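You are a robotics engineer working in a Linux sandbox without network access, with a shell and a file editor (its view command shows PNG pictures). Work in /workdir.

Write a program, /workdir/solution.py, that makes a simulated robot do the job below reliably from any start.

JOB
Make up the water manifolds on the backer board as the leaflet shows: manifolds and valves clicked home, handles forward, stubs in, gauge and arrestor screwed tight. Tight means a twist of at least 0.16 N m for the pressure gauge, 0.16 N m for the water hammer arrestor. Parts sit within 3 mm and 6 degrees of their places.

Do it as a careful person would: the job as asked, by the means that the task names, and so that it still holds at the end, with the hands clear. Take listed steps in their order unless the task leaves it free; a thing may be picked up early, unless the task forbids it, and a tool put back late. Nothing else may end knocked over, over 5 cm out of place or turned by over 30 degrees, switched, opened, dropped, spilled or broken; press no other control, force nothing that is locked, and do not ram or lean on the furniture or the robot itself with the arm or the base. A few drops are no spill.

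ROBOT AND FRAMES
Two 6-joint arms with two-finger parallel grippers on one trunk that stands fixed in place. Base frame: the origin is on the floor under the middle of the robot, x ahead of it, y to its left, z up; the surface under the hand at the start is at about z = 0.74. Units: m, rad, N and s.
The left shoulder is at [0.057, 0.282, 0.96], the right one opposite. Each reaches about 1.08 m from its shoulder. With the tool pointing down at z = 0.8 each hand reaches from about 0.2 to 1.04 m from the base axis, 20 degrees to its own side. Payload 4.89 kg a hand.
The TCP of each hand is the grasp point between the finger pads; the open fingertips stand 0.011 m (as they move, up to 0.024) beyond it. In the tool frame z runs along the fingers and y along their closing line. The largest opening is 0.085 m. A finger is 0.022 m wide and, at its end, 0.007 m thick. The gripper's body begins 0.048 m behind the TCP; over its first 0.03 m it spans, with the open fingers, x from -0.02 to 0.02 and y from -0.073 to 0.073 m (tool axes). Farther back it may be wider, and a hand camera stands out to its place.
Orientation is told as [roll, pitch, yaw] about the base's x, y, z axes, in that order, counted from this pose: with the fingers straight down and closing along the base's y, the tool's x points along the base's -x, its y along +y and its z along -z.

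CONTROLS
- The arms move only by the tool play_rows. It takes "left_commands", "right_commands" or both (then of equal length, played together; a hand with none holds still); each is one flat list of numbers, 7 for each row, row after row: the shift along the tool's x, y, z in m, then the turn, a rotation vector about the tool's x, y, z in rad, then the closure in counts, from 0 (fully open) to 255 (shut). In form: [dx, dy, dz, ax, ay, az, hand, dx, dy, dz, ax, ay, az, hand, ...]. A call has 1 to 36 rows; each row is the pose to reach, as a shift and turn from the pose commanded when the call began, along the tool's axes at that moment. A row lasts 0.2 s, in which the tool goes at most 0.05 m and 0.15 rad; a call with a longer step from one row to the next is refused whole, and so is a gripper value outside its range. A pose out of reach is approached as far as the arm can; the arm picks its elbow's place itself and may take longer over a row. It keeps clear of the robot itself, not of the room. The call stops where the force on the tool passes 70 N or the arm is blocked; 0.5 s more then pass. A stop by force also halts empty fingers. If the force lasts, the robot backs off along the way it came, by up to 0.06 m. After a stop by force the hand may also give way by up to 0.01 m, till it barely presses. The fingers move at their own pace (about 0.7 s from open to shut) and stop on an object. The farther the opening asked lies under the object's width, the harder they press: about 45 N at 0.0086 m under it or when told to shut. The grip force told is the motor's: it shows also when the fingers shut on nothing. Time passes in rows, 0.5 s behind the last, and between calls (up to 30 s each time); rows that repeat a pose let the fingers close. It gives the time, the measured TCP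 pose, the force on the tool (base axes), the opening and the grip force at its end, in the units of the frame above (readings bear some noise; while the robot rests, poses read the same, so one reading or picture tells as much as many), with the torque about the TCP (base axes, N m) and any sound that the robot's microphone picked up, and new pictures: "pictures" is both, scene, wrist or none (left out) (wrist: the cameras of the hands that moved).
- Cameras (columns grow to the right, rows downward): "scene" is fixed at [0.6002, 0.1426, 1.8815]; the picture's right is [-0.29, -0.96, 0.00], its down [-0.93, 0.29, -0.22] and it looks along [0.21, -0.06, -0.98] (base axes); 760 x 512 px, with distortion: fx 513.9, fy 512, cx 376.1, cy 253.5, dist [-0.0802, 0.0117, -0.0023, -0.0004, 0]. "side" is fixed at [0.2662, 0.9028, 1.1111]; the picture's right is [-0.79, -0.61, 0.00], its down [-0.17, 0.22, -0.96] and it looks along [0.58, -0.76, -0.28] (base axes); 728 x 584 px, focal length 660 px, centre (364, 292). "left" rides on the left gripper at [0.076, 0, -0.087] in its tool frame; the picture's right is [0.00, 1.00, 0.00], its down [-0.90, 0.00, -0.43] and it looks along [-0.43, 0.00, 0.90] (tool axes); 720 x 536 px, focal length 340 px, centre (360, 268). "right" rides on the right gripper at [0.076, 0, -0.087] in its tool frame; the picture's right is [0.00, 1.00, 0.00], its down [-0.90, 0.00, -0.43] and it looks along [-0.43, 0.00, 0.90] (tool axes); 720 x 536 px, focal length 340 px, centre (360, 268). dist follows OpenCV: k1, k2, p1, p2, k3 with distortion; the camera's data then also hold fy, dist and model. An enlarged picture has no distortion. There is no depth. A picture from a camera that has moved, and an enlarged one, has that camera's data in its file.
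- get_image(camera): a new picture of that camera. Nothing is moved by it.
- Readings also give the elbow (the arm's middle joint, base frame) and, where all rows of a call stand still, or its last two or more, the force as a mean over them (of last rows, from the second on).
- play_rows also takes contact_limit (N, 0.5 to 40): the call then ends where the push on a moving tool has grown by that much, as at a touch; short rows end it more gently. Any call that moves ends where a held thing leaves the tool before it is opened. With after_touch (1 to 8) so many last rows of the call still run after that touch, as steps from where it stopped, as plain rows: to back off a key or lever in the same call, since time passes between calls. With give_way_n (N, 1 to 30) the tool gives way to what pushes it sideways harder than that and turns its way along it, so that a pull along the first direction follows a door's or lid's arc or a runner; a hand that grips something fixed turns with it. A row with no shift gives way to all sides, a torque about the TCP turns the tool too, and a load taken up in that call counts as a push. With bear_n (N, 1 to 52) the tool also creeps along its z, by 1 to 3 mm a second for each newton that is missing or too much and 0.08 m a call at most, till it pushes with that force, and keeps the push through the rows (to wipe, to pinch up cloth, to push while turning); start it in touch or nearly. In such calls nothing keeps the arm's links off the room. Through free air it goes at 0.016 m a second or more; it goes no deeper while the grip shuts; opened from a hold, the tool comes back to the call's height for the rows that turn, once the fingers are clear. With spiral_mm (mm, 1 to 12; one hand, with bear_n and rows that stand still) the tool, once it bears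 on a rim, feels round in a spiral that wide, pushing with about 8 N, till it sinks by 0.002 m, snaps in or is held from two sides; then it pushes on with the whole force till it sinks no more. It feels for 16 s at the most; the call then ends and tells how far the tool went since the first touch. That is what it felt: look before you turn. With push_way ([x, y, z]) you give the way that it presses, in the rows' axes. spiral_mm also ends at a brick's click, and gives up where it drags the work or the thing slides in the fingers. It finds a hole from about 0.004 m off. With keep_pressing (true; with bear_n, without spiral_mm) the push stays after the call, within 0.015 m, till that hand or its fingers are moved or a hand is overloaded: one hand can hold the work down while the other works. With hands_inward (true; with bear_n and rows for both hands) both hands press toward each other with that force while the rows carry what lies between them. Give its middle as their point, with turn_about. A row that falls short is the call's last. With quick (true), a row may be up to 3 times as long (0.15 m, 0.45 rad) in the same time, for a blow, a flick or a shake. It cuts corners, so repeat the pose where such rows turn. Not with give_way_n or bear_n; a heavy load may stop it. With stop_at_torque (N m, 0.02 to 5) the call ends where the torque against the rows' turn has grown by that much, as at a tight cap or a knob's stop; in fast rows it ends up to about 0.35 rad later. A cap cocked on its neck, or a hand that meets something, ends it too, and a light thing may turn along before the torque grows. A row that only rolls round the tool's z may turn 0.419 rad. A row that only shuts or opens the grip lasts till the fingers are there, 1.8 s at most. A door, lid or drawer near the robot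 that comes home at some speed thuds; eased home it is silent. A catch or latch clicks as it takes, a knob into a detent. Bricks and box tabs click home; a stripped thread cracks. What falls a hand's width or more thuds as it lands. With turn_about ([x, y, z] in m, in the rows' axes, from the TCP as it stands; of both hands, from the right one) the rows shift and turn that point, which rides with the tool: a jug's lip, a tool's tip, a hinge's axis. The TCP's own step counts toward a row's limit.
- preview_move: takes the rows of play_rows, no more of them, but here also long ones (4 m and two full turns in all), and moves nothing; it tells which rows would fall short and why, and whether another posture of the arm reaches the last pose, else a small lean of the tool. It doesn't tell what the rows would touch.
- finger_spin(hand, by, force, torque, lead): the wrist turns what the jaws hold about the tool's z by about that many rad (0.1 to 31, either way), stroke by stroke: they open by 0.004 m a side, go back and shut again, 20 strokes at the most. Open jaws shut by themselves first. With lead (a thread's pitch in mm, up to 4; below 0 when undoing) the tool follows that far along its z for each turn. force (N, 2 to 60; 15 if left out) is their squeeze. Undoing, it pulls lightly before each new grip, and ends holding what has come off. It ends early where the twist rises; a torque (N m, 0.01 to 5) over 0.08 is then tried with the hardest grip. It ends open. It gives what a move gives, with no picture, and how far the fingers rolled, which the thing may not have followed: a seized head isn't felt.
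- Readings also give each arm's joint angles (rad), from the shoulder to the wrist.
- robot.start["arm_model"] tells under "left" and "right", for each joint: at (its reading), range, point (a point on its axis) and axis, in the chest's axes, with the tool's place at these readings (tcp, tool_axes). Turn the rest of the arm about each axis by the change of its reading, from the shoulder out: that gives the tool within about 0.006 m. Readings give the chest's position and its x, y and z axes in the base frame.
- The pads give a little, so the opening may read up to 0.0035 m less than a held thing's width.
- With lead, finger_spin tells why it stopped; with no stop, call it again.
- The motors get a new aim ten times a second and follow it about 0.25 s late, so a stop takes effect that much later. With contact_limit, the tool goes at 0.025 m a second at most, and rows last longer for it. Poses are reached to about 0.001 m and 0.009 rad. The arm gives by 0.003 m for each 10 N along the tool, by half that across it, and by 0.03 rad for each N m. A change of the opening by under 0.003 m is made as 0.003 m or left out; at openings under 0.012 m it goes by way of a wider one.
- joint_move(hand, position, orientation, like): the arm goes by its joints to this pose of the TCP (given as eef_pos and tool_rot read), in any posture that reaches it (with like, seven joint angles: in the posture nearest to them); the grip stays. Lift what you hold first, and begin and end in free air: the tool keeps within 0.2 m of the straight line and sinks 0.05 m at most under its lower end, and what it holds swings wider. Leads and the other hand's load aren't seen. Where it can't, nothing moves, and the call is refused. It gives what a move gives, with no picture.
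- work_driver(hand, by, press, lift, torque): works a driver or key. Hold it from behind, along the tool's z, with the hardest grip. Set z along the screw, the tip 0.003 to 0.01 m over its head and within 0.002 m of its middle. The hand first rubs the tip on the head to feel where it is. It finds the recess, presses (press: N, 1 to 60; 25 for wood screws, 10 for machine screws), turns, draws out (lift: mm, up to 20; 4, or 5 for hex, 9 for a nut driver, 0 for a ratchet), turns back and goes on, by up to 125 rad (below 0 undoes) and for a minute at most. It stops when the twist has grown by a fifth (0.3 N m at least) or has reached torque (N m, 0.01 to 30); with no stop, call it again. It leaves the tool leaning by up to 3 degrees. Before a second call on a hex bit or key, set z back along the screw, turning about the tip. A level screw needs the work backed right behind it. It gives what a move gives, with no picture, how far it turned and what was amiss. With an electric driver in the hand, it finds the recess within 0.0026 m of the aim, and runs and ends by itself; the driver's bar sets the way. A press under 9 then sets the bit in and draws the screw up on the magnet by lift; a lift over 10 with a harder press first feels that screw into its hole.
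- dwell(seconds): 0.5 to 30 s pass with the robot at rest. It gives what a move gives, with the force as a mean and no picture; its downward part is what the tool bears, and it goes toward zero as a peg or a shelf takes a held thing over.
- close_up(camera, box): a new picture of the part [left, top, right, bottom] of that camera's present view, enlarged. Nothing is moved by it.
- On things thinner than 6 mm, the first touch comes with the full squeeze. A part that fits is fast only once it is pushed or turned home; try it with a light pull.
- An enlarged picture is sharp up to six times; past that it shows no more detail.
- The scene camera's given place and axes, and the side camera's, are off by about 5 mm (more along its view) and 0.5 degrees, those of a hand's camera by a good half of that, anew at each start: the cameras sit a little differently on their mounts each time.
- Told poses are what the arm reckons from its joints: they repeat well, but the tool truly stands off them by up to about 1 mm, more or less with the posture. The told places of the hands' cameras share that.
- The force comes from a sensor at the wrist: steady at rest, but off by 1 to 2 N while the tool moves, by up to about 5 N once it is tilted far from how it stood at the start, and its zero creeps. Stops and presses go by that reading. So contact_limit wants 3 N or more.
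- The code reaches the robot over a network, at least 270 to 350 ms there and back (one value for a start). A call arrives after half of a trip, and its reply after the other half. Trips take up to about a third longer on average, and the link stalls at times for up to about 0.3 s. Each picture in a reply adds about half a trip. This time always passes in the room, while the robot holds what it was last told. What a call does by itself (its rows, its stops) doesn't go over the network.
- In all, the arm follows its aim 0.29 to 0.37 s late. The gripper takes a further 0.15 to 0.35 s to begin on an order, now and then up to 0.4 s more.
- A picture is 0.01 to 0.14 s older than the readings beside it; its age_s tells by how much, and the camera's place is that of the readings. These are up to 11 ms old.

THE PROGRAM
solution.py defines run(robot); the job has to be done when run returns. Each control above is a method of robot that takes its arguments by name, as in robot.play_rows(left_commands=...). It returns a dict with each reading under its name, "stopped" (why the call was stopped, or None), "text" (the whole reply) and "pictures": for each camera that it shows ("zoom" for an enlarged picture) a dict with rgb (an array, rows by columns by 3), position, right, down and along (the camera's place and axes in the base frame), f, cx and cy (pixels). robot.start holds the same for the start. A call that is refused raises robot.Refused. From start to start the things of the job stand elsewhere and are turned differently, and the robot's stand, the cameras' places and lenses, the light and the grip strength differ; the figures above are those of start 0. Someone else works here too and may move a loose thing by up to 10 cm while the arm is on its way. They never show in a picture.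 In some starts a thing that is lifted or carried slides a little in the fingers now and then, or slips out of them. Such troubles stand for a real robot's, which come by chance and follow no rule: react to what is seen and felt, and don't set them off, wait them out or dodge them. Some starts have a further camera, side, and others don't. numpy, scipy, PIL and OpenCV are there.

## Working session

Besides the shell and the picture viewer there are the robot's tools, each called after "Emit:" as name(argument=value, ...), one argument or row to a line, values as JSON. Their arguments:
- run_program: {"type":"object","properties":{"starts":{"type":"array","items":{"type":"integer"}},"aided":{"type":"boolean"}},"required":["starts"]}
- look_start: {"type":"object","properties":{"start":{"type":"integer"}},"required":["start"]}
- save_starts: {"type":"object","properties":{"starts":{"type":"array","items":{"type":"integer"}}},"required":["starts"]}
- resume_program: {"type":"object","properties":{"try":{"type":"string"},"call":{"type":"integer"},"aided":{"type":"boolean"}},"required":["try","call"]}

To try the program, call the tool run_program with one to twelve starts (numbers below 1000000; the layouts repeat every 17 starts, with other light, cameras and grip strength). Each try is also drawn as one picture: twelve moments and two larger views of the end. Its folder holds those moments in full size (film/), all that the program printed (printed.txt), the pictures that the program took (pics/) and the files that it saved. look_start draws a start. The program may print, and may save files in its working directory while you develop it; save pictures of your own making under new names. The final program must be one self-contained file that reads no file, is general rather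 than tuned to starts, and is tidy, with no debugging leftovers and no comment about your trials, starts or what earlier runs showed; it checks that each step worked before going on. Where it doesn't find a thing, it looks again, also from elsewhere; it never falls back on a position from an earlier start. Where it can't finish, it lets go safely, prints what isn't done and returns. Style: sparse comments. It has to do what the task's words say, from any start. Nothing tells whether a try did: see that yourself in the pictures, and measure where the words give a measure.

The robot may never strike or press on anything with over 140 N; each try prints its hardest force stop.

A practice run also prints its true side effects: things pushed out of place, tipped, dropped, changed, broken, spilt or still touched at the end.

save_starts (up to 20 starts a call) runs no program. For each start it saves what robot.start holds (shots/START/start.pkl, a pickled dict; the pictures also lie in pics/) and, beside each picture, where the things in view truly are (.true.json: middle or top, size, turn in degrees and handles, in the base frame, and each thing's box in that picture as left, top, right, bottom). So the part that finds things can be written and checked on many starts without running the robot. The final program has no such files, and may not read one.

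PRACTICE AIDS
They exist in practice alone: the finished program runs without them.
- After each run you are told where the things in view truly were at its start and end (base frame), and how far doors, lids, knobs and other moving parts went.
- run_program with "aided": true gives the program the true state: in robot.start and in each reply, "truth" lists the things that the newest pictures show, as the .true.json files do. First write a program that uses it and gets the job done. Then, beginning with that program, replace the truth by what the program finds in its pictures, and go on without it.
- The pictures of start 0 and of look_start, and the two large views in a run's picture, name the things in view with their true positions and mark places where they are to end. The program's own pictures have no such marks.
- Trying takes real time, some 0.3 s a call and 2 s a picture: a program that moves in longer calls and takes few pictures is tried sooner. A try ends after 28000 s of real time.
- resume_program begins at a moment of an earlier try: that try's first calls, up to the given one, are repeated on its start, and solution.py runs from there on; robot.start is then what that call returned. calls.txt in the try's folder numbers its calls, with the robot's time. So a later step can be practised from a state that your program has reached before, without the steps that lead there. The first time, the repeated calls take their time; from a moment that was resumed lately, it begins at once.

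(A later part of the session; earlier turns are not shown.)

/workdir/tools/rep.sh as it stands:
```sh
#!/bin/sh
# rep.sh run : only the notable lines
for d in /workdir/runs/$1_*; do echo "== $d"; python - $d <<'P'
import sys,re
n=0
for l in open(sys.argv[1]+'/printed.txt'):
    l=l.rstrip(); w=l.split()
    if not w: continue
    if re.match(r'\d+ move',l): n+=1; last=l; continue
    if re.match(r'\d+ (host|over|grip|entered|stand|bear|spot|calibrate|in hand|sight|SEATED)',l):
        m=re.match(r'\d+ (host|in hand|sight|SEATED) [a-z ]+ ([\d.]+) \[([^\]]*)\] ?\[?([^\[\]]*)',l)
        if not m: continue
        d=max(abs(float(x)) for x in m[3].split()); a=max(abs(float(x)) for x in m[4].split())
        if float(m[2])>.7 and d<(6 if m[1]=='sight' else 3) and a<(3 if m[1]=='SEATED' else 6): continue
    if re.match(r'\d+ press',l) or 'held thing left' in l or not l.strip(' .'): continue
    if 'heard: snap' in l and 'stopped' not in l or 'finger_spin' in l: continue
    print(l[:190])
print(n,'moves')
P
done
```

Emit:
run_program(
  starts=[55,46,48,58,59,60,61,62],
)

```text
start 55: the program ran to its end; ended at 1559 s after 646 calls; force stops 0; side effects: none; picture: runs/025_start55/film.png
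truly, at the start (base frame, m): backer board middle [0.745, -0.05, 0.76], turned -90.0 degrees; pipe stub middle [0.654, -0.334, 0.797], turned 172.0 degrees; pipe stub middle [0.7, -0.396, 0.797], turned 172.0 degrees; pipe stub middle [0.639, -0.443, 0.797], turned 172.0 degrees; pipe stub middle [0.708, -0.342, 0.797], turned 172.0 degrees; pipe stub middle [0.646, -0.388, 0.797], turned 172.0 degrees; pipe stub middle [0.692, -0.45, 0.797], turned 172.0 degrees; cold manifold middle [0.914, -0.079, 0.768], turned 97.0 degrees; cold shutoff valve middle [0.979, 0.253, 0.755], turned 177.0 degrees; cold shutoff valve middle [0.602, 0.297, 0.755], turned -58.0 degrees; cold shutoff valve middle [0.708, 0.339, 0.755], turned -63.0 degrees; cold shutoff valve middle [0.758, 0.43, 0.755], turned 135.0 degrees; pressure gauge middle [0.712, 0.186, 0.761], turned -60.0 degrees; hot manifold middle [0.884, -0.357, 0.753], turned 155.0 degrees; hot shutoff valve middle [0.618, 0.204, 0.755], turned 140.0 degrees; hot shutoff valve middle [0.904, 0.149, 0.755], turned 169.0 degrees
truly, at the end (base frame, m): backer board middle [0.744, -0.05, 0.76], turned -90.0 degrees; pipe stub middle [0.794, -0.045, 0.889], turned -164.0 degrees; pipe stub middle [0.794, 0.01, 0.889], turned -171.0 degrees; pipe stub middle [0.794, 0.065, 0.889], turned -145.0 degrees; pipe stub middle [0.794, -0.101, 0.889], turned -160.0 degrees; pipe stub middle [0.694, 0.064, 0.889], turned -146.0 degrees; pipe stub middle [0.695, 0.01, 0.889], turned -139.0 degrees; cold manifold middle [0.794, -0.039, 0.794], turned -90.0 degrees; cold shutoff valve middle [0.787, -0.1, 0.833], turned -90.0 degrees; cold shutoff valve middle [0.787, 0.065, 0.833], turned -90.0 degrees; cold shutoff valve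 middle [0.787, -0.045, 0.833], turned -89.0 degrees; cold shutoff valve middle [0.787, 0.01, 0.833], turned -90.0 degrees; pressure gauge middle [0.795, -0.175, 0.822], turned -68.0 degrees; hot manifold middle [0.694, 0.015, 0.794], turned -90.0 degrees; hot shutoff valve middle [0.687, 0.064, 0.833], turned -90.0 degrees; hot shutoff valve middle [0.687, 0.009, 0.833], turned -90.0 degrees
d hot stub 0.988 [ 0.09 -0.   -0.14] [-0.08 -0.04 -0.  ] [156]
1536 host hot valve 0.8939 [-0.37 -0.51  0.  ] [-0.01 -0.    0.11] [157]
1538 over [-0.69  0.08 28.71] 
1547 entered [0.31 0.68 0.41] [-1.77 -1.17 13.36] 
1555 SEATED hot stub 0.9947 [ 0.2   0.3  -0.32] [ 0.02 -0.28 -0.  ] [158]
Done.
                                                                                                                                                                                                                                                                                                                                                                                                                                                                                                                                                                                                                                                                                                                                                                                                                                                                                                                                                                                                                                                                                                                                                                                                                                                                                                                                                                                                                                                                                                                                                                                                                                                                                                                                                                          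                                                                                                                                                                                                                                                                                                                                                                                                                                                                                                              .

start 46: the program ran to its end; ended at 1589 s after 649 calls; force stops 1, the hardest at 70 N; side effects: none; picture: runs/025_start46/film.png
truly, at the start (base frame, m): backer board middle [0.752, 0.031, 0.76], turned -88.0 degrees; pipe stub middle [0.694, -0.249, 0.797], turned -176.0 degrees; pipe stub middle [0.751, -0.3, 0.797], turned -176.0 degrees; pipe stub middle [0.701, -0.358, 0.797], turned -176.0 degrees; pipe stub middle [0.748, -0.245, 0.797], turned -176.0 degrees; pipe stub middle [0.697, -0.303, 0.797], turned -176.0 degrees; pipe stub middle [0.755, -0.355, 0.797], turned -176.0 degrees; cold manifold middle [0.884, 0.093, 0.768], turned 90.0 degrees; cold shutoff valve middle [0.694, 0.273, 0.755], turned -93.0 degrees; cold shutoff valve middle [1.005, 0.34, 0.755], turned -156.0 degrees; cold shutoff valve middle [0.551, 0.15, 0.755], turned -75.0 degrees; cold shutoff valve middle [0.796, 0.527, 0.755], turned 94.0 degrees; pressure gauge middle [0.854, 0.349, 0.761], turned -56.0 degrees; hot manifold middle [0.996, -0.261, 0.753], turned -26.0 degrees; hot shutoff valve middle [0.597, 0.309, 0.755], turned -118.0 degrees; hot shutoff valve middle [0.725, 0.336, 0.755], turned -73.0 degrees
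truly, at the end (base frame, m): backer board middle [0.751, 0.031, 0.76], turned -88.0 degrees; pipe stub middle [0.801, 0.038, 0.889], turned -161.0 degrees; pipe stub middle [0.803, -0.017, 0.889], turned -166.0 degrees; pipe stub middle [0.796, 0.148, 0.889], turned -138.0 degrees; pipe stub middle [0.799, 0.093, 0.889], turned -151.0 degrees; pipe stub middle [0.699, 0.09, 0.889], turned -136.0 degrees; pipe stub middle [0.696, 0.145, 0.889], turned -143.0 degrees; cold manifold middle [0.801, 0.044, 0.794], turned -88.0 degrees; cold shutoff valve middle [0.789, 0.148, 0.833], turned -88.0 degrees; cold shutoff valve middle [0.796, -0.017, 0.833], turned -87.0 degrees; cold shutoff valve middle [0.794, 0.038, 0.833], turned -88.0 degrees; cold shutoff valve middle [0.792, 0.093, 0.833], turned -87.0 degrees; pressure gauge middle [0.806, -0.092, 0.822], turned -123.0 degrees; hot manifold middle [0.699, 0.095, 0.794], turned -88.0 degrees; hot shutoff valve middle [0.692, 0.089, 0.833], turned -88.0 degrees; hot shutoff valve middle [0.69, 0.144, 0.833], turned -88.0 degrees
ot stub 0.988 [-0.05  0.04  0.07] [-0.01  0.03  0.  ] [152]
1564 host hot valve 0.9065 [-0.31 -0.11  0.03] [-0.03  0.01  0.06] [153]
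1567 over [-0.57 -0.03 27.74] 
1576 entered [-0.37  0.47 -0.16] [-1.33 -0.83 11.7 ] 
1584 SEATED hot stub 0.9947 [-0.11  0.3  -0.59] [ 0.21 -0.36 -0.  ] [154]
Done.
                                                                                                                                                                                                                                                                                                                                                                                                                                                                                                                                                                                                                                                                                                                                                                                                                                                                                                                                                                                                                                                                                                                                                                                                                                                                                                                                                                                                                                                                                                                                                                                                                                                                                                                                                                                                                                                                                                                                                                                                                                                                                                                                                                                                                                                                                        .

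start 48: the program ran to its end; ended at 1506 s after 594 calls; force stops 0; side effects: none; picture: runs/025_start48/film.png
truly, at the start (base frame, m): backer board middle [0.757, -0.017, 0.76], turned 96.0 degrees; pipe stub middle [0.738, -0.267, 0.797], turned -180.0 degrees; pipe stub middle [0.792, -0.322, 0.797], turned -180.0 degrees; pipe stub middle [0.738, -0.377, 0.797], turned -180.0 degrees; pipe stub middle [0.792, -0.267, 0.797], turned -180.0 degrees; pipe stub middle [0.738, -0.322, 0.797], turned -180.0 degrees; pipe stub middle [0.792, -0.377, 0.797], turned -180.0 degrees; cold manifold middle [0.924, -0.036, 0.768], turned -88.0 degrees; cold shutoff valve middle [0.726, 0.459, 0.755], turned -8.0 degrees; cold shutoff valve middle [0.94, 0.263, 0.755], turned 91.0 degrees; cold shutoff valve middle [0.65, 0.483, 0.755], turned 150.0 degrees; cold shutoff valve middle [0.815, 0.349, 0.755], turned -164.0 degrees; pressure gauge middle [0.944, 0.172, 0.761], turned -171.0 degrees; hot manifold middle [0.831, -0.506, 0.753], turned -176.0 degrees; hot shutoff valve middle [0.699, 0.277, 0.755], turned 132.0 degrees; hot shutoff valve middle [0.833, 0.24, 0.755], turned -11.0 degrees
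truly, at the end (base frame, m): backer board middle [0.756, -0.017, 0.76], turned 96.0 degrees; pipe stub middle [0.7, 0.027, 0.889], turned -168.0 degrees; pipe stub middle [0.713, -0.082, 0.889], turned -158.0 degrees; pipe stub middle [0.719, -0.137, 0.889], turned -168.0 degrees; pipe stub middle [0.707, -0.028, 0.889], turned -164.0 degrees; pipe stub middle [0.811, -0.072, 0.889], turned -149.0 degrees; pipe stub middle [0.818, -0.126, 0.889], turned -164.0 degrees; cold manifold middle [0.707, -0.034, 0.794], turned 96.0 degrees; cold shutoff valve middle [0.726, -0.136, 0.833], turned 96.0 degrees; cold shutoff valve middle [0.708, 0.028, 0.833], turned 97.0 degrees; cold shutoff valve middle [0.714, -0.027, 0.833], turned 96.0 degrees; cold shutoff valve middle [0.72, -0.082, 0.833], turned 97.0 degrees; pressure gauge middle [0.692, 0.101, 0.822], turned -168.0 degrees; hot manifold middle [0.813, -0.077, 0.794], turned 96.0 degrees; hot shutoff valve middle [0.819, -0.071, 0.833], turned 97.0 degrees; hot shutoff valve middle [0.826, -0.125, 0.833], turned 96.0 degrees
 hot stub 0.9999 [0.03 0.01 0.32] [ 0.12  0.41 -0.  ] [146]
1482 host hot valve 0.9254 [-0.28 -0.04 -0.08] [-0.01 -0.04  0.59] [147]
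1484 over [ 0.13 -0.41 27.42] 
1493 entered [ 0.53  0.19 -1.08] [-1.01 -0.21 11.25] 
1501 SEATED hot stub 0.9893 [ 0.05  0.1  -0.82] [ 0.69 -1.05 -0.  ] [148]
Done.
                                                                                                                                                                                                                                                                                                                                                                                                                                                                                                                                                                                                                                                                                                                                                                                                                                                                                                                                                                                                                                                                                                                                                                                                                                                                                                                                                                                                                                                                                                                                                                                                                                                                                                                                                                                                                                                                                                                                                                                                                                                                                                                                                                                                                                                                                        .

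start 58: the program ran to its end; ended at 1592 s after 645 calls; force stops 0; side effects: none; picture: runs/025_start58/film.png
truly, at the start (base frame, m): backer board middle [0.65, -0.053, 0.76], turned -89.0 degrees; pipe stub middle [0.619, -0.356, 0.797], turned 179.0 degrees; pipe stub middle [0.673, -0.412, 0.797], turned 179.0 degrees; pipe stub middle [0.618, -0.466, 0.797], turned 179.0 degrees; pipe stub middle [0.673, -0.357, 0.797], turned 179.0 degrees; pipe stub middle [0.619, -0.411, 0.797], turned 179.0 degrees; pipe stub middle [0.672, -0.467, 0.797], turned 179.0 degrees; cold manifold middle [0.816, 0.012, 0.768], turned 91.0 degrees; cold shutoff valve middle [0.485, 0.029, 0.755], turned -107.0 degrees; cold shutoff valve middle [0.513, 0.332, 0.755], turned 143.0 degrees; cold shutoff valve middle [0.679, 0.224, 0.755], turned 149.0 degrees; cold shutoff valve middle [0.843, 0.373, 0.755], turned -143.0 degrees; pressure gauge middle [0.798, 0.271, 0.761], turned 9.0 degrees; hot manifold middle [0.76, -0.44, 0.753], turned -94.0 degrees; hot shutoff valve middle [0.694, 0.37, 0.755], turned -88.0 degrees; hot shutoff valve middle [0.894, 0.173, 0.755], turned -97.0 degrees
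truly, at the end (base frame, m): backer board middle [0.648, -0.051, 0.76], turned -89.0 degrees; pipe stub middle [0.697, 0.01, 0.889], turned -147.0 degrees; pipe stub middle [0.695, 0.064, 0.889], turned -136.0 degrees; pipe stub middle [0.698, -0.046, 0.889], turned -149.0 degrees; pipe stub middle [0.699, -0.1, 0.889], turned -154.0 degrees; pipe stub middle [0.597, 0.008, 0.889], turned -135.0 degrees; pipe stub middle [0.596, 0.063, 0.889], turned -137.0 degrees; cold manifold middle [0.698, -0.039, 0.794], turned -89.0 degrees; cold shutoff valve middle [0.691, -0.045, 0.833], turned -89.0 degrees; cold shutoff valve middle [0.69, 0.009, 0.833], turned -89.0 degrees; cold shutoff valve middle [0.692, -0.1, 0.833], turned -89.0 degrees; cold shutoff valve middle [0.689, 0.064, 0.833], turned -89.0 degrees; pressure gauge middle [0.701, -0.175, 0.822], turned -19.0 degrees; hot manifold middle [0.597, 0.013, 0.794], turned -89.0 degrees; hot shutoff valve middle [0.589, 0.062, 0.833], turned -89.0 degrees; hot shutoff valve middle [0.59, 0.007, 0.833], turned -88.0 degrees
and hot stub 0.9939 [ 0.    0.01 -0.02] [-0.06 -0.   -0.  ] [160]
1570 host hot valve 0.888 [-0.28 -0.18  0.08] [-0.04 -0.02  0.3 ] [161]
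1572 over [-0.36  0.57 27.9 ] 
1581 entered [ 0.24  0.77 -0.1 ] [-1.1  -1.13 13.42] 
1587 SEATED hot stub 1 [ 0.3   0.79 -0.93] [ 0.28 -0.42 -0.  ] [162]
Done.
                                                                                                                                                                                                                                                                                                                                                                                                                                                                                                                                                                                                                                                                                                                                                                                                                                                                                                                                                                                                                                                                                                                                                                                                                                                                                                                                                                                                                                                                                                                                                                                                                                                                                                                                                                                                                                                                                                                                                                                                                                                                                                                                                                                                                                                                                        .

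start 59: the program ran to its end; ended at 1392 s after 541 calls; force stops 0; side effects: none; picture: runs/025_start59/film.png
truly, at the start (base frame, m): backer board middle [0.622, 0.079, 0.76], turned -92.0 degrees; pipe stub middle [0.572, -0.208, 0.797], turned -159.0 degrees; pipe stub middle [0.642, -0.241, 0.797], turned -159.0 degrees; pipe stub middle [0.611, -0.311, 0.797], turned -159.0 degrees; pipe stub middle [0.623, -0.189, 0.797], turned -159.0 degrees; pipe stub middle [0.591, -0.26, 0.797], turned -159.0 degrees; pipe stub middle [0.661, -0.292, 0.797], turned -159.0 degrees; cold manifold middle [0.817, 0.064, 0.768], turned 74.0 degrees; cold shutoff valve middle [0.566, 0.436, 0.755], turned -95.0 degrees; cold shutoff valve middle [0.564, 0.358, 0.755], turned -160.0 degrees; cold shutoff valve middle [0.786, 0.581, 0.755], turned -27.0 degrees; cold shutoff valve middle [0.647, 0.604, 0.755], turned -97.0 degrees; pressure gauge middle [0.884, 0.347, 0.761], turned -52.0 degrees; hot manifold middle [0.841, -0.31, 0.753], turned -97.0 degrees; hot shutoff valve middle [0.689, 0.331, 0.755], turned 33.0 degrees; hot shutoff valve middle [0.703, 0.431, 0.755], turned -23.0 degrees
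truly, at the end (base frame, m): backer board middle [0.622, 0.079, 0.76], turned -92.0 degrees; pipe stub middle [0.672, 0.082, 0.889], turned -137.0 degrees; pipe stub middle [0.669, 0.027, 0.889], turned -141.0 degrees; pipe stub middle [0.674, 0.136, 0.889], turned -128.0 degrees; pipe stub middle [0.676, 0.192, 0.889], turned -119.0 degrees; pipe stub middle [0.574, 0.141, 0.889], turned -122.0 degrees; pipe stub middle [0.576, 0.196, 0.889], turned -122.0 degrees; cold manifold middle [0.672, 0.088, 0.794], turned -92.0 degrees; cold shutoff valve middle [0.662, 0.027, 0.833], turned -92.0 degrees; cold shutoff valve middle [0.667, 0.137, 0.833], turned -92.0 degrees; cold shutoff valve middle [0.669, 0.192, 0.833], turned -93.0 degrees; cold shutoff valve middle [0.664, 0.082, 0.833], turned -92.0 degrees; pressure gauge middle [0.666, -0.048, 0.822], turned -73.0 degrees; hot manifold middle [0.574, 0.147, 0.794], turned -92.0 degrees; hot shutoff valve middle [0.567, 0.141, 0.833], turned -92.0 degrees; hot shutoff valve middle [0.569, 0.196, 0.833], turned -92.0 degrees
ot stub 0.965 [-0.    0.01 -0.01] [-0.03  0.01 -0.  ] [139]
1368 host hot valve 0.8813 [-0.7   0.03  0.03] [-0.04 -0.02 -0.25] [140]
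1370 over [-0.38  0.13 27.72] 
1379 entered [-0.08  0.53 -0.38] [-1.63 -1.07 13.71] 
1387 SEATED hot stub 0.9947 [-0.2   0.73 -0.58] [ 0.21 -0.42  0.  ] [141]
Done.
                                                                                                                                                                                                                                                                                                                                                                                                                                                                                                                                                                                                                                                                                                                                                                                                                                                                                                                                                                                                                                                                                                                                                                                                                                                                                                                                                                                                                                                                                                                                                                                                                                                                                                                                                                                                                                                                                                                                                                                                                                                                                                                                                                                                                                                                                        .

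start 60: the program ran to its end; ended at 1427 s after 556 calls; force stops 0; side effects: none; picture: runs/025_start60/film.png
truly, at the start (base frame, m): backer board middle [0.637, 0.049, 0.76], turned 90.0 degrees; pipe stub middle [0.639, -0.196, 0.797], turned 168.0 degrees; pipe stub middle [0.68, -0.261, 0.797], turned 168.0 degrees; pipe stub middle [0.616, -0.304, 0.797], turned 168.0 degrees; pipe stub middle [0.692, -0.207, 0.797], turned 168.0 degrees; pipe stub middle [0.628, -0.25, 0.797], turned 168.0 degrees; pipe stub middle [0.669, -0.314, 0.797], turned 168.0 degrees; cold manifold middle [0.826, -0.008, 0.768], turned -96.0 degrees; cold shutoff valve middle [0.758, 0.403, 0.755], turned -171.0 degrees; cold shutoff valve middle [0.784, 0.31, 0.755], turned 49.0 degrees; cold shutoff valve middle [0.553, 0.393, 0.755], turned 176.0 degrees; cold shutoff valve middle [0.472, 0.242, 0.755], turned 99.0 degrees; pressure gauge middle [0.689, 0.332, 0.761], turned 12.0 degrees; hot manifold middle [0.822, -0.305, 0.753], turned -65.0 degrees; hot shutoff valve middle [0.607, 0.302, 0.755], turned 29.0 degrees; hot shutoff valve middle [0.659, 0.435, 0.755], turned -141.0 degrees
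truly, at the end (base frame, m): backer board middle [0.636, 0.048, 0.76], turned 90.0 degrees; pipe stub middle [0.586, 0.098, 0.889], turned -163.0 degrees; pipe stub middle [0.586, -0.012, 0.889], turned -168.0 degrees; pipe stub middle [0.587, -0.067, 0.889], turned -171.0 degrees; pipe stub middle [0.587, 0.043, 0.889], turned -174.0 degrees; pipe stub middle [0.686, -0.067, 0.889], turned -180.0 degrees; pipe stub middle [0.687, -0.012, 0.889], turned -162.0 degrees; cold manifold middle [0.586, 0.037, 0.794], turned 90.0 degrees; cold shutoff valve middle [0.594, 0.043, 0.833], turned 90.0 degrees; cold shutoff valve middle [0.594, -0.012, 0.833], turned 90.0 degrees; cold shutoff valve middle [0.594, -0.067, 0.833], turned 90.0 degrees; cold shutoff valve middle [0.594, 0.098, 0.833], turned 90.0 degrees; pressure gauge middle [0.586, 0.173, 0.822], turned -24.0 degrees; hot manifold middle [0.686, -0.018, 0.794], turned 90.0 degrees; hot shutoff valve middle [0.694, -0.012, 0.833], turned 90.0 degrees; hot shutoff valve middle [0.694, -0.067, 0.833], turned 90.0 degrees
nd hot stub 0.9923 [-0.09  0.01  0.16] [ 0.03  0.08 -0.  ] [141]
1403 host hot valve 0.9128 [ 0.07  0.51 -0.1 ] [-0.01  0.06 -0.31] [142]
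1405 over [ 0.42  0.11 28.1 ] 
1414 entered [ 0.42  0.31 -0.5 ] [-1.25 -1.12 14.27] 
1422 SEATED hot stub 1 [ 0.81  0.52 -0.59] [ 0.15 -0.6  -0.  ] [143]
Done.
                                                                                                                                                                                                                                                                                                                                                                                                                                                                                                                                                                                                                                                                                                                                                                                                                                                                                                                                                                                                                                                                                                                                                                                                                                                                                                                                                                                                                                                                                                                                                                                                                                                                                                                                                                                                                                                                                                                                                                                                                                                                                                                                                                                                                                                                                        .

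start 61: the program ran to its end; ended at 1506 s after 612 calls; force stops 0; side effects: none; picture: runs/025_start61/film.png
truly, at the start (base frame, m): backer board middle [0.711, -0.016, 0.76], turned 94.0 degrees; pipe stub middle [0.55, -0.269, 0.797], turned 174.0 degrees; pipe stub middle [0.598, -0.33, 0.797], turned 174.0 degrees; pipe stub middle [0.539, -0.379, 0.797], turned 174.0 degrees; pipe stub middle [0.604, -0.275, 0.797], turned 174.0 degrees; pipe stub middle [0.545, -0.324, 0.797], turned 174.0 degrees; pipe stub middle [0.593, -0.384, 0.797], turned 174.0 degrees; cold manifold middle [0.855, -0.088, 0.768], turned -90.0 degrees; cold shutoff valve middle [0.503, -0.165, 0.755], turned -57.0 degrees; cold shutoff valve middle [0.625, 0.411, 0.755], turned 19.0 degrees; cold shutoff valve middle [0.873, 0.338, 0.755], turned 61.0 degrees; cold shutoff valve middle [0.878, 0.238, 0.755], turned 113.0 degrees; pressure gauge middle [0.632, 0.226, 0.761], turned 74.0 degrees; hot manifold middle [0.782, -0.419, 0.753], turned -134.0 degrees; hot shutoff valve middle [0.518, -0.067, 0.755], turned 148.0 degrees; hot shutoff valve middle [0.549, 0.109, 0.755], turned -180.0 degrees
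truly, at the end (base frame, m): backer board middle [0.711, -0.016, 0.76], turned 95.0 degrees; pipe stub middle [0.662, -0.025, 0.889], turned -164.0 degrees; pipe stub middle [0.67, -0.135, 0.889], turned -155.0 degrees; pipe stub middle [0.657, 0.031, 0.889], turned -152.0 degrees; pipe stub middle [0.666, -0.079, 0.889], turned -167.0 degrees; pipe stub middle [0.765, -0.072, 0.889], turned -163.0 degrees; pipe stub middle [0.77, -0.127, 0.889], turned -153.0 degrees; cold manifold middle [0.662, -0.031, 0.794], turned 95.0 degrees; cold shutoff valve middle [0.665, 0.031, 0.833], turned 94.0 degrees; cold shutoff valve middle [0.669, -0.024, 0.833], turned 94.0 degrees; cold shutoff valve middle [0.678, -0.134, 0.833], turned 95.0 degrees; cold shutoff valve middle [0.673, -0.079, 0.833], turned 94.0 degrees; pressure gauge middle [0.651, 0.105, 0.822], turned 28.0 degrees; hot manifold middle [0.766, -0.078, 0.794], turned 95.0 degrees; hot shutoff valve middle [0.773, -0.071, 0.833], turned 94.0 degrees; hot shutoff valve middle [0.777, -0.126, 0.833], turned 94.0 degrees
t stub 0.9928 [-0.09 -0.    0.16] [-0.09  0.05 -0.  ] [145]
1483 host hot valve 0.9408 [-0.15 -0.22 -0.19] [ 0.01  0.04 -0.26] [146]
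1485 over [-0.06  0.03 28.71] 
1494 entered [ 0.14  0.33 -0.79] [-1.02 -0.97 10.89] 
1501 SEATED hot stub 0.9947 [ 0.15 -0.35 -1.15] [ 0.21 -0.55  0.  ] [147]
Done.
                                                                                                                                                                                                                                                                                                                                                                                                                                                                                                                                                                                                                                                                                                                                                                                                                                                                                                                                                                                                                                                                                                                                                                                                                                                                                                                                                                                                                                                                                                                                                                                                                                                                                                                                                                                                                                                                                                                                                                                                                                                                                                                                                                                                                                                                                        .

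start 62: the program ran to its end; ended at 1641 s after 651 calls; force stops 0; side effects: none; picture: runs/025_start62/film.png
truly, at the start (base frame, m): backer board middle [0.709, -0.066, 0.76], turned 80.0 degrees; pipe stub middle [0.713, -0.38, 0.797], turned -156.0 degrees; pipe stub middle [0.785, -0.409, 0.797], turned -156.0 degrees; pipe stub middle [0.757, -0.481, 0.797], turned -156.0 degrees; pipe stub middle [0.762, -0.358, 0.797], turned -156.0 degrees; pipe stub middle [0.735, -0.43, 0.797], turned -156.0 degrees; pipe stub middle [0.807, -0.459, 0.797], turned -156.0 degrees; cold manifold middle [0.902, -0.044, 0.768], turned -86.0 degrees; cold shutoff valve middle [0.824, 0.234, 0.755], turned -24.0 degrees; cold shutoff valve middle [0.627, 0.197, 0.755], turned -5.0 degrees; cold shutoff valve middle [0.837, 0.343, 0.755], turned -83.0 degrees; cold shutoff valve middle [0.862, 0.441, 0.755], turned -114.0 degrees; pressure gauge middle [0.68, 0.364, 0.761], turned -132.0 degrees; hot manifold middle [0.955, -0.417, 0.753], turned 86.0 degrees; hot shutoff valve middle [0.754, 0.363, 0.755], turned 3.0 degrees; hot shutoff valve middle [0.922, 0.33, 0.755], turned 78.0 degrees
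truly, at the end (base frame, m): backer board middle [0.709, -0.067, 0.76], turned 80.0 degrees; pipe stub middle [0.668, -0.009, 0.889], turned -119.0 degrees; pipe stub middle [0.649, -0.117, 0.889], turned -127.0 degrees; pipe stub middle [0.658, -0.063, 0.889], turned -116.0 degrees; pipe stub middle [0.639, -0.171, 0.889], turned -145.0 degrees; pipe stub middle [0.747, -0.135, 0.889], turned -135.0 degrees; pipe stub middle [0.738, -0.189, 0.889], turned -131.0 degrees; cold manifold middle [0.658, -0.069, 0.794], turned 80.0 degrees; cold shutoff valve middle [0.656, -0.118, 0.833], turned 80.0 degrees; cold shutoff valve middle [0.646, -0.172, 0.833], turned 80.0 degrees; cold shutoff valve middle [0.676, -0.01, 0.833], turned 80.0 degrees; cold shutoff valve middle [0.666, -0.064, 0.833], turned 80.0 degrees; pressure gauge middle [0.682, 0.065, 0.822], turned 9.0 degrees; hot manifold middle [0.746, -0.141, 0.794], turned 80.0 degrees; hot shutoff valve middle [0.754, -0.136, 0.833], turned 80.0 degrees; hot shutoff valve middle [0.745, -0.19, 0.833], turned 80.0 degrees
d hot stub 0.994 [-0.01  0.    0.14] [ 0.06  0.16 -0.  ] [164]
1619 host hot valve 0.9537 [-0.02  0.14 -0.11] [0.01 0.03 0.05] [165]
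1621 over [ 0.53  0.07 27.56] 
1630 entered [ 0.63 -0.23 -0.84] [-2.53 -0.64 13.42] 
1637 SEATED hot stub 0.9997 [ 0.77 -0.22 -0.87] [ 0.01 -0.75  0.  ] [166]
Done.
                                                                                                                                                                                                                                                                                                                                                                                                                                                                                                                                                                                                                                                                                                                                                                                                                                                                                                                                                                                                                                                                                                                                                                                                                                                                                                                                                                                                                                                                                                                                                                                                                                                                                                                                                                                                                                                                                                                                                                                                                                                                                                                                                                                                                                                                                        .
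```

```bash
cd /workdir; sh tools/rep.sh 025 | grep -v lifted; grep -h lifted runs/025_start46/printed.txt | head -8
```

```text
== /workdir/runs/025_start46
6 survey [] [] [1]
101 SETBACK the cold manifold slipped out
106 survey ['cold manifold'] [] [3]
139 in hand cold manifold 0.9403 [ 0.72 -0.2  32.77] [ 0.19 -1.41 -0.43] [6]
498 screwed 15.04 18.62 the twist at the wrist rose to the torque asked for
639 screwed 19.51 18.47 the twist at the wrist rose to the torque asked for
745 SETBACK the cold valve slipped out
749 survey ['cold valve'] [] [51]
780 in hand cold valve 0.6782 [ 0.78  0.35 -0.71] [ 1.68  0.25 -1.7 ] [53]
846 SEATED cold valve 0.8142 [-0.18  0.12  5.07] [-0.2  -0.36  0.32] [61]
850 SEATED cold valve 0.8607 [-0.32  0.73  5.61] [-0.32 -0.37  0.07] [63]
   > play_rows ['heard: snap', 'stopped in row 4 (left hand): the force on the tool passed its limit at 70 N (the readings are from after the stop); the commanded pose is now the mea']
1000 sight cold valve 0.9427 [ 0.23 -1.03  2.35] 14.22 [78]
1082 SEATED cold valve 0.8735 [-0.16  0.27  4.8 ] [0.04 0.08 0.27] [88]
1087 SEATED cold valve 0.817 [0.46 1.04 5.71] [-0.25 -0.63  0.24] [90]
1144 SETBACK the hot valve sits badly in the hand
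1165 survey [] [] [95]
1276 in hand hot valve 0.8864 [-0.63  0.1   3.66] [ 0.13 -3.21 -0.04] [108]
Done.
28 moves
== /workdir/runs/025_start48
6 survey [] [] [1]
100 in hand cold manifold 0.9064 [-0.99 -0.19  5.64] [-0.14 -0.57  0.23] [4]
129 SEATED cold manifold 0.8278 [-1.15  0.82 -3.7 ] [ 1.36  1.43 -0.08] [8]
260 SETBACK the water hammer arrestor slipped out
265 survey ['water hammer arrestor'] [] [22]
296 SETBACK the water hammer arrestor slipped out
301 survey ['water hammer arrestor'] [] [24]
475 screwed 13.74 18.61 the twist at the wrist rose to the torque asked for
646 screwed 19.27 18.61 the twist at the wrist rose to the torque asked for
766 in hand cold valve 0.8261 [ 0.12 -0.67 -1.4 ] [-7.4  -1.18 -3.56] [56]
829 SEATED cold valve 0.7518 [-0.61  0.48  4.19] [0.08 0.15 0.83] [64]
832 SEATED cold valve 0.8441 [-0.7   1.3   5.07] [-0.27  0.28  0.73] [66]
882 SETBACK the cold valve slipped out
886 survey ['cold valve'] [] [69]
898 sight cold valve 0.8803 [-1.03  1.54 -1.15] 8.756 [70]
1341 host cold valve 0.6983 [-0.29  0.19  0.  ] [-0.01  0.02  0.24] [124]
Done.
27 moves
== /workdir/runs/025_start55
6 survey [] ['hot stub', 'hot stub'] [1]
74 sweep [ 0.71 -0.38] [] [2]
103 in hand cold manifold 0.9294 [-4.57 -0.11 -0.24] [-0.53 -0.72  0.04] [5]
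256 SETBACK the hot manifold does not sit right
261 survey [] [] [21]
541 screwed 14.25 18.67 the twist at the wrist rose to the torque asked for
684 screwed 19.77 18.52 the twist at the wrist rose to the torque asked for
718 SETBACK the cold valve sits badly in the hand
737 survey [] [] [53]
819 sight cold valve 0.8711 [-0.15  0.57  0.31] 7.58 [63]
846 host cold manifold 0.7841 [ 1.9  -3.32  0.04] [ 0.01 -0.03 -0.02] [67]
   > play_rows ['the left tool went since the first touch: [-0.0004, 0.0037, -0.0086]', 'stopped in row 3 (left hand): it sank and bears again, or is held from two sides; the commanded pose 
866 spiral [-0.29  2.88 11.97] [-0.57  0.18  6.59]
1200 sight hot valve 0.9508 [-0.05 -3.37  1.85] 14.48 [106]
Done.
28 moves
== /workdir/runs/025_start58
6 survey [] ['cold stub', 'cold stub'] [1]
73 sweep [0.62 0.37] ['cold stub', 'cold stub'] [2]
77 sweep [0.85 0.37] ['cold stub'] [3]
83 sweep [0.62 0.17] ['cold stub'] [4]
88 sweep [0.85 0.17] ['cold stub'] [5]
97 sweep [ 0.62 -0.06] ['cold stub'] [6]
100 sweep [ 0.85 -0.06] ['cold stub'] [7]
104 sweep [ 0.62 -0.29] [] [8]
137 in hand cold manifold 0.8819 [-3.95 -0.74  4.73] [ 0.08 -1.61 -0.07] [11]
494 screwed 14.68 18.47 the twist at the wrist rose to the torque asked for
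631 screwed 19.84 18.47 the twist at the wrist rose to the torque asked for
660 SETBACK the cold valve slipped out
664 survey ['cold valve', 'cold stub'] ['cold stub'] [48]
683 sweep [ 0.67 -0.41] [] [49]
805 sight cold valve 0.9218 [-0.01  0.81  0.28] 6.942 [62]
890 sight cold valve 0.962 [ 0.45 -3.18  1.89] 14.81 [72]
1192 SETBACK the hot valve slipped out
1197 survey ['hot valve'] [] [107]
1235 sight hot valve 0.9567 [-0.01 -0.82  1.89] 15.09 [110]
Done.
30 moves
== /workdir/runs/025_start59
6 survey [] [] [1]
103 in hand cold manifold 0.8974 [ 3.55 -0.51  2.88] [ 0.08 -0.18 -0.  ] [4]
171 sight hot manifold 0.08719 [-0.74 -0.37  0.01] 1.144 [10]
171  wide 0.9322 [96.61 24.29 -1.78] [11]
268 sight water hammer arrestor 0.8369 [-6.   -2.84 -0.22] 0.4978 [22]
322 in hand water hammer arrestor 0.8613 [ 0.41 -0.46  3.28] [-0.09 -0.4  -0.  ] [27]
432 screwed 14.91 18.55 the twist at the wrist rose to the torque asked for
571 screwed 19.38 18.71 the twist at the wrist rose to the torque asked for
585 sight cold valve 0.8312 [-6.7  -2.32 -0.25] 0.4703 [39]
602 SETBACK the cold valve slipped out
607 survey ['cold valve'] ['cold valve'] [40]
628 sweep [0.8 0.5] [] [41]
775 sight cold valve 0.8977 [-6.4  -3.3  -0.25] 0.4446 [59]
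912 in hand cold valve 0.8327 [-0.25  0.24  3.58] [-0.39 -3.32  0.46] [74]
946 sight hot valve 0.916 [-4.52 -2.9   1.52] 13.53 [79]
1072 SEATED hot valve 0.8759 [-0.19 -0.16  4.61] [-0.19  0.15  0.18] [96]
1077 SEATED hot valve 0.9172 [-0.57  0.73  4.97] [-0.04 -0.29 -0.05] [98]
Done.
25 moves
== /workdir/runs/025_start60
6 survey [] [] [1]
262  wide 0.7009 [1.57 3.62 0.12] [21]
426 screwed 14.26 18.78 the twist at the wrist rose to the torque asked for
566 screwed 19.39 18.71 the twist at the wrist rose to the torque asked for
968 in hand hot valve 0.9007 [-1.26  0.31  1.32] [6.97 0.21 3.53] [82]
968 SETBACK the hot valve sits badly in the hand
991 survey [] [] [84]
Done.
25 moves
== /workdir/runs/025_start61
6 survey [] [] [1]
   > play_rows ['heard: pop']
427 screwed 13.61 18.64 the twist at the wrist rose to the torque asked for popsnap
647 screwed 20.06 18.57 the twist at the wrist rose to the torque asked for
740 SEATED cold valve 0.7856 [-0.17 -0.08  4.  ] [ 0.19 -0.51  0.28] [51]
744 SEATED cold valve 0.8947 [-0.7   0.91  4.66] [ 0.13 -0.65  0.01] [53]
808 sight cold valve 0.8965 [-0.08  0.43  0.16] 7.24 [57]
1055 sight hot valve 0.8301 [-0.53  0.44  2.4 ] 20.04 [85]
1173 in hand hot valve 0.9192 [ 0.72 -0.94 -0.14] [-6.38  0.09 -3.47] [97]
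Done.
25 moves
== /workdir/runs/025_start62
6 survey [] ['cold stub', 'hot stub'] [1]
79 sweep [ 0.77 -0.36] [] [2]
434 screwed 13.64 18.48 the twist at the wrist rose to the torque asked for
446 sight pressure gauge 0 [-0.12  0.39 -0.  ] 0.003798 [33]
446  wide 0.8361 [-77.48 -11.95  -1.26] [34]
455 sight pressure gauge 0.6064 [ 0.73  0.22 -0.27] 0.2523 [35]
455  wide 0.6064 [ 0.73  0.22 -0.27] [36]
478 SETBACK the pressure gauge slipped out
482 survey ['pressure gauge'] [] [37]
546  wide 0.7001 [-1.45  2.01 -0.4 ] [42]
709 screwed 18.46 18.67 the twist at the wrist rose to the torque asked for
864 in hand cold valve 0.7684 [-0.66  0.21  3.86] [ 0.37 -3.19 -0.  ] [67]
891 SEATED cold valve 0.8182 [0.18 0.11 4.35] [-0.14 -0.34 -0.04] [71]
896 SEATED cold valve 0.8887 [-0.28  0.63  4.79] [-0.21 -0.12 -0.04] [73]
1073 sight cold valve 0.8747 [-0.01 -3.08  2.23] 13.79 [90]
1122 SETBACK the cold valve slipped out
1126 survey ['cold valve'] [] [95]
1193 sight hot valve 0.8354 [  1.39   7.22 -11.28] 119.2 [103]
1232 sight hot valve 0.889 [11.37  6.03 -0.44] 110.5 [107]
Done.
34 moves
97 lifted [-0.2 -0.2 -5.4] 
128 lifted [ 0.2 -0.7 -5.5] 
226 lifted [ 0.7 -0.5 -3.2] 
260 lifted [ 0.2 -1.  -4. ] 
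351 lifted [1.  0.  0.8] 
384 lifted [ 0.3 -0.5 -1.3] 
522 lifted [ 0.2 -0.5 -0.2] 
663 lifted [-0.1 -0.5 -0.6] 
```

```bash
cd /workdir && f(){ awk -v a=$2 -v b=$3 '($1+0>=a && $1+0<=b){on=1} ($1+0>b){on=0} on' runs/025_start$1/printed.txt | cut -c1-230; echo; }; f 46 820 880; f 55 200 330; f 55 695 740; f 55 835 890;  f 62 1160 1300
```

```text
821 in hand cold valve 0.8435 [-0.   -0.01  0.  ] [-0.    0.01  0.06] [59]
821 host cold manifold 0.9296 [-0.14  0.58 -0.09] [-0.01  0.    0.15] [60]
824 over [-0.2  -0.65 27.62] 
831 entered [ 0.2  -0.15 12.82] [-0.89 -0.1  11.41] 
834 bear 24 [ 0.1  -0.15  5.62] [-2.59  0.18 19.33] 
837 bear 31 [ 0.2  -0.25  4.82] [-4.    0.29 29.57] 
846 SEATED cold valve 0.8142 [-0.18  0.12  5.07] [-0.2  -0.36  0.32] [61]
850 host assembly 0.8661 [ 0.19 -0.51  0.68] [-0.06 -0.01  0.1 ] [62]
850 SEATED cold valve 0.8607 [-0.32  0.73  5.61] [-0.32 -0.37  0.07] [63]
863 press [-0.44  1.   -5.98] [-0.92  0.5   5.95] 
865 press [-0.04  1.   -5.98] [-1.42  0.5   9.25] 
866 press [ 0.36  0.7  -5.98] [-2.52  0.9  14.35] 
868 press [ 0.36  0.7  -6.08] [ 0.08  0.8  19.45] 
870 press [ 0.36  0.9  -6.08] [-2.42  0.3  23.45] 
872 press [ 0.26  0.7  -6.18] [-2.32  1.4  28.75] 
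874 press [ 0.46  0.5  -6.48] [-3.32  1.8  33.55] 
   > play_rows ['heard: snap', 'stopped in row 4 (left hand): the force on the tool passed its limit at 70 N (the readings are from after the stop); the commanded pose is now the mea']
875 press [  0.76   0.5  -10.48] [-1.42  0.    2.75] 
878 SEATED cold valve 0.8731 [-0.05  0.6   0.71] [0.12 0.32 0.45] [64]
878 move cold valve left 7.735 30.57 [553.86 150.52 754.55] [731.5  508.25 772.05] 

205 entered [-0.18  0.39  2.47] [-2.73  0.81 12.06] 
208 bear 24 [-0.08  0.39  2.17] [-5.32  0.46 22.37] 
211 bear 31 [-0.08  0.29  2.07] [-6.98 -0.45 29.48] 
221 SEATED hot manifold 0.8887 [-0.21 -2.21  1.68] [-1.12  0.2  -0.06] [19]
233 press [-0.04 -0.14 -7.83] [-1.34 -0.03  6.2 ] 
235 press [-0.04 -0.04 -7.93] [-2.14 -0.53 10.2 ] 
236 press [-0.04 -0.04 -7.93] [-3.24 -1.43 15.8 ] 
238 press [ 0.06 -0.04 -7.93] [-4.44 -2.03 21.8 ] 
240 press [ 0.06 -0.04 -8.03] [-5.34 -2.63 25.6 ] 
242 press [ 0.16  0.06 -8.03] [-6.54 -3.13 31.7 ] 
244 press [ 0.26  0.06 -8.03] [-7.94 -3.93 37.4 ] 
245 press [ 0.26  0.16 -8.03] [-8.84 -4.43 41.1 ] 
247 press [ 0.36  0.16 -8.03] [-7.74 -4.73 46.4 ] 
249 press [ 0.36  0.26 -8.03] [-8.94 -5.43 52.2 ] 
256 SEATED hot manifold 0.8849 [ 0.26 -2.85  2.08] [-1.66 -0.11  0.02] [20]
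256 SETBACK the hot manifold does not sit right 
261 survey [] [] [21]
261 move hot manifold right 0.1441 1.668 [694.64  13.09 796.08] final 
271 sight hot manifold 0.8869 [-0.02 -0.18  0.21] 0.2106 [22]
279 grip 26 [-1.5  -0.05  0.84] 
282 lifted [-0.5 -0.2 -3.9] 
284 host assembly 0.7974 [0.41 0.29 0.02] [-0.02 -0.07 -0.03] [23]
284 in hand hot manifold 0.8899 [-0.45  0.06 -0.29] [-0.19 -0.78 -0.07] [24]
284 host backer board 0.806 [-0.17 -0.13 -0.26] [ 0.01  0.02 -0.04] [25]
288 in hand hot manifold 0.8897 [-0.04 -0.06 -0.16] [ 0.2  -0.51  0.04] [26]
288 host backer board 0.8099 [-0.12  0.08 -0.15] [ 0.01 -0.01  0.04] [27]
290 over [-0.21 -0.   20.95] 
298 entered [0.39 0.3  1.15] [-3.83 -3.13 12.18] 
301 bear 24 [0.39 0.3  0.95] [-6.15 -2.01 22.68] 
304 bear 31 [0.49 0.4  0.75] [-7.8  -2.18 29.86] 
313 SEATED hot manifold 0.9067 [-0.42 -0.41  0.43] [ 0.4  -0.2   0.28] [28]
325 press [ 0.01  0.37 -9.13] [-0.65 -0.77  6.57] 
327 press [ 0.61  0.37 -9.43] [-1.05  0.53 10.17] 
329 press [ 0.61  0.47 -9.43] [-0.85 -1.97 15.87] 
330 press [ 0.61  0.47 -9.53] [-2.15 -2.77 21.87] 

701 sight cold valve 0.8705 [-3.87  1.78 -0.06] 0.4277 [50]
710 grip 25.1 [ 0.43 -0.32  0.4 ] 
712 lifted [ 0.3 -0.1 -1.7] 
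718 in hand cold valve 0.8578 [ 0.06 -1.   -0.96] [-4.6  -0.81 -3.16] [51]
718 SETBACK the cold valve sits badly in the hand 
728 stand 0.1714 
733 sight cold valve 0.8824 [0.22 0.02 0.73] 0.3096 [52]
737 survey [] [] [53]
737 move cold valve left 0.06857 0.307 [807.22 246.02 772.78] final 

835 lifted [ 0.5  0.5 -0.4] 
846 host assembly 0.879 [ 0.54  0.33 -0.16] [-0.04 -0.   -0.  ] [65]
846 in hand cold valve 0.8166 [-0.48  0.16  0.83] [-0.29  0.02 -0.04] [66]
846 host cold manifold 0.7841 [ 1.9  -3.32  0.04] [ 0.01 -0.03 -0.02] [67]
849 in hand cold valve 0.8492 [-0.23  0.03  0.2 ] [-0.06 -0.16  0.05] [68]
849 host cold manifold 0.7739 [ 1.75 -2.68  0.04] [ 0.   -0.02 -0.02] [69]
852 over [-0.09 -0.62 27.97] 
857 entered [-0.19 -0.62 20.27] [-1.41  0.59 12.06] 
   > play_rows ['the left tool went since the first touch: [-0.0004, 0.0037, -0.0086]', 'stopped in row 3 (left hand): it sank and bears again, or is held from two sides; the commanded pose is now the measured one']
866 spiral [-0.29  2.88 11.97] [-0.57  0.18  6.59] 
869 bear 24 [-0.69  3.08  5.07] [-2.24  0.91 17.66] 
   > play_rows ['heard: snap']
872 bear 31 [-0.79  2.88 -0.33] [-4.47  1.66 27.5 ] 
880 SEATED cold valve 0.8097 [0.57 0.42 0.33] [-0.83  0.66 -0.05] [70]
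880 move cold valve left 5.832 30.66 [710.57 336.07 754.49] [725.06 278.76 772.05] 
886 sight cold valve 0.8836 [-3.51  2.99 -0.12] 0.5691 [71]

1160 in hand cold valve 0.8263 [-0.02 -0.02  0.03] [ 0.03  0.02 -0.12] [100]
1160 host cold manifold 0.8225 [-0.49 -0.06 -0.83] [ 0.39  0.1  -0.19] [101]
1162 over [ 0.05  0.03 27.26] 
1169 entered [0.15 0.13 5.46] [-1.88  2.35 10.11] 
   > play_rows ['heard: snap']
1172 bear 24 [0.55 0.03 0.16] [-3.5   4.42 20.43] 
1180 SEATED cold valve 0.8197 [0.08 0.08 0.22] [ 0.22 -0.18 -0.09] [102]
1180 move hot valve left 6.478 29.59 [920.71 329.52 757.68] [708.76 233.94 772.05] 
1193 sight hot valve 0.8354 [  1.39   7.22 -11.28] 119.2 [103]
1193 move hot valve left 6.131 29.76 [922.11 336.75 746.4 ] [799.75 238.5  772.05] 
1199 sight hot valve 0.8558 [ 0.68  0.05 -0.26] 0.1379 [104]
1208 grip 25.2 [-0.44 -1.19 -0.28] 
1211 lifted [ 0.3 -0.9 -2.5] 
1216 in hand hot valve 0.7255 [1.15 1.05 0.13] [-1.46 -0.23  0.69] [105]
1222 stand 1.063 
1227 sight hot valve 0.9348 [-0.89 -0.92  0.45] 1.621 [106]
1227 move hot valve left 0.9928 14.82 [795.11 231.08 772.5 ] final 
1232 sight hot valve 0.889 [11.37  6.03 -0.44] 110.5 [107]
1232 move hot valve left 0.9513 15.06 [806.48 237.11 772.06] final 
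1235 sight hot valve 0.9489 [ 0.15 -0.11  0.12] 0.09017 [108]
1244 grip 24.8 [-0.12 -1.65  0.41] 
1247 lifted [-0.1 -1.6 -1.9] 
1253 host assembly 0.8075 [0.2  0.11 0.18] [ 0.01  0.04 -0.15] [109]
1253 in hand hot valve 0.9218 [-0.18  0.73 -0.45] [ 0.46 -0.04 -0.16] [110]
1253 host hot manifold 0.9151 [ 0.05  0.21 -0.1 ] [-0.01 -0.   -0.18] [111]
1257 in hand hot valve 0.9294 [ 0.02 -0.03 -0.04] [0.05 0.01 0.09] [112]
1257 host hot manifold 0.826 [-0.23  0.31 -0.09] [-0.    0.02 -0.15] [113]
1259 over [ 0.35 -0.47 27.46] 
1266 entered [ 0.55 -0.57  5.56] [-0.82  1.44  9.96] 
   > play_rows ['heard: snap']
1269 bear 24 [ 0.45 -0.57  0.06] [-2.21  2.56 20.47] 
1279 SEATED hot valve 0.921 [ 0.03 -0.15  0.56] [-0.08 -0.09  0.19] [114]
1279 move hot valve left 6.023 30.91 [752.26 362.63 754.61] [761.3  286.7  772.05] 
1285 sight hot valve 0.9318 [1.23 0.1  0.24] 0.249 [115]
1293 grip 25.5 [-0.07 -2.   -0.5 ] 
1296 lifted [ 0.6 -2.5 -1.5] 
```

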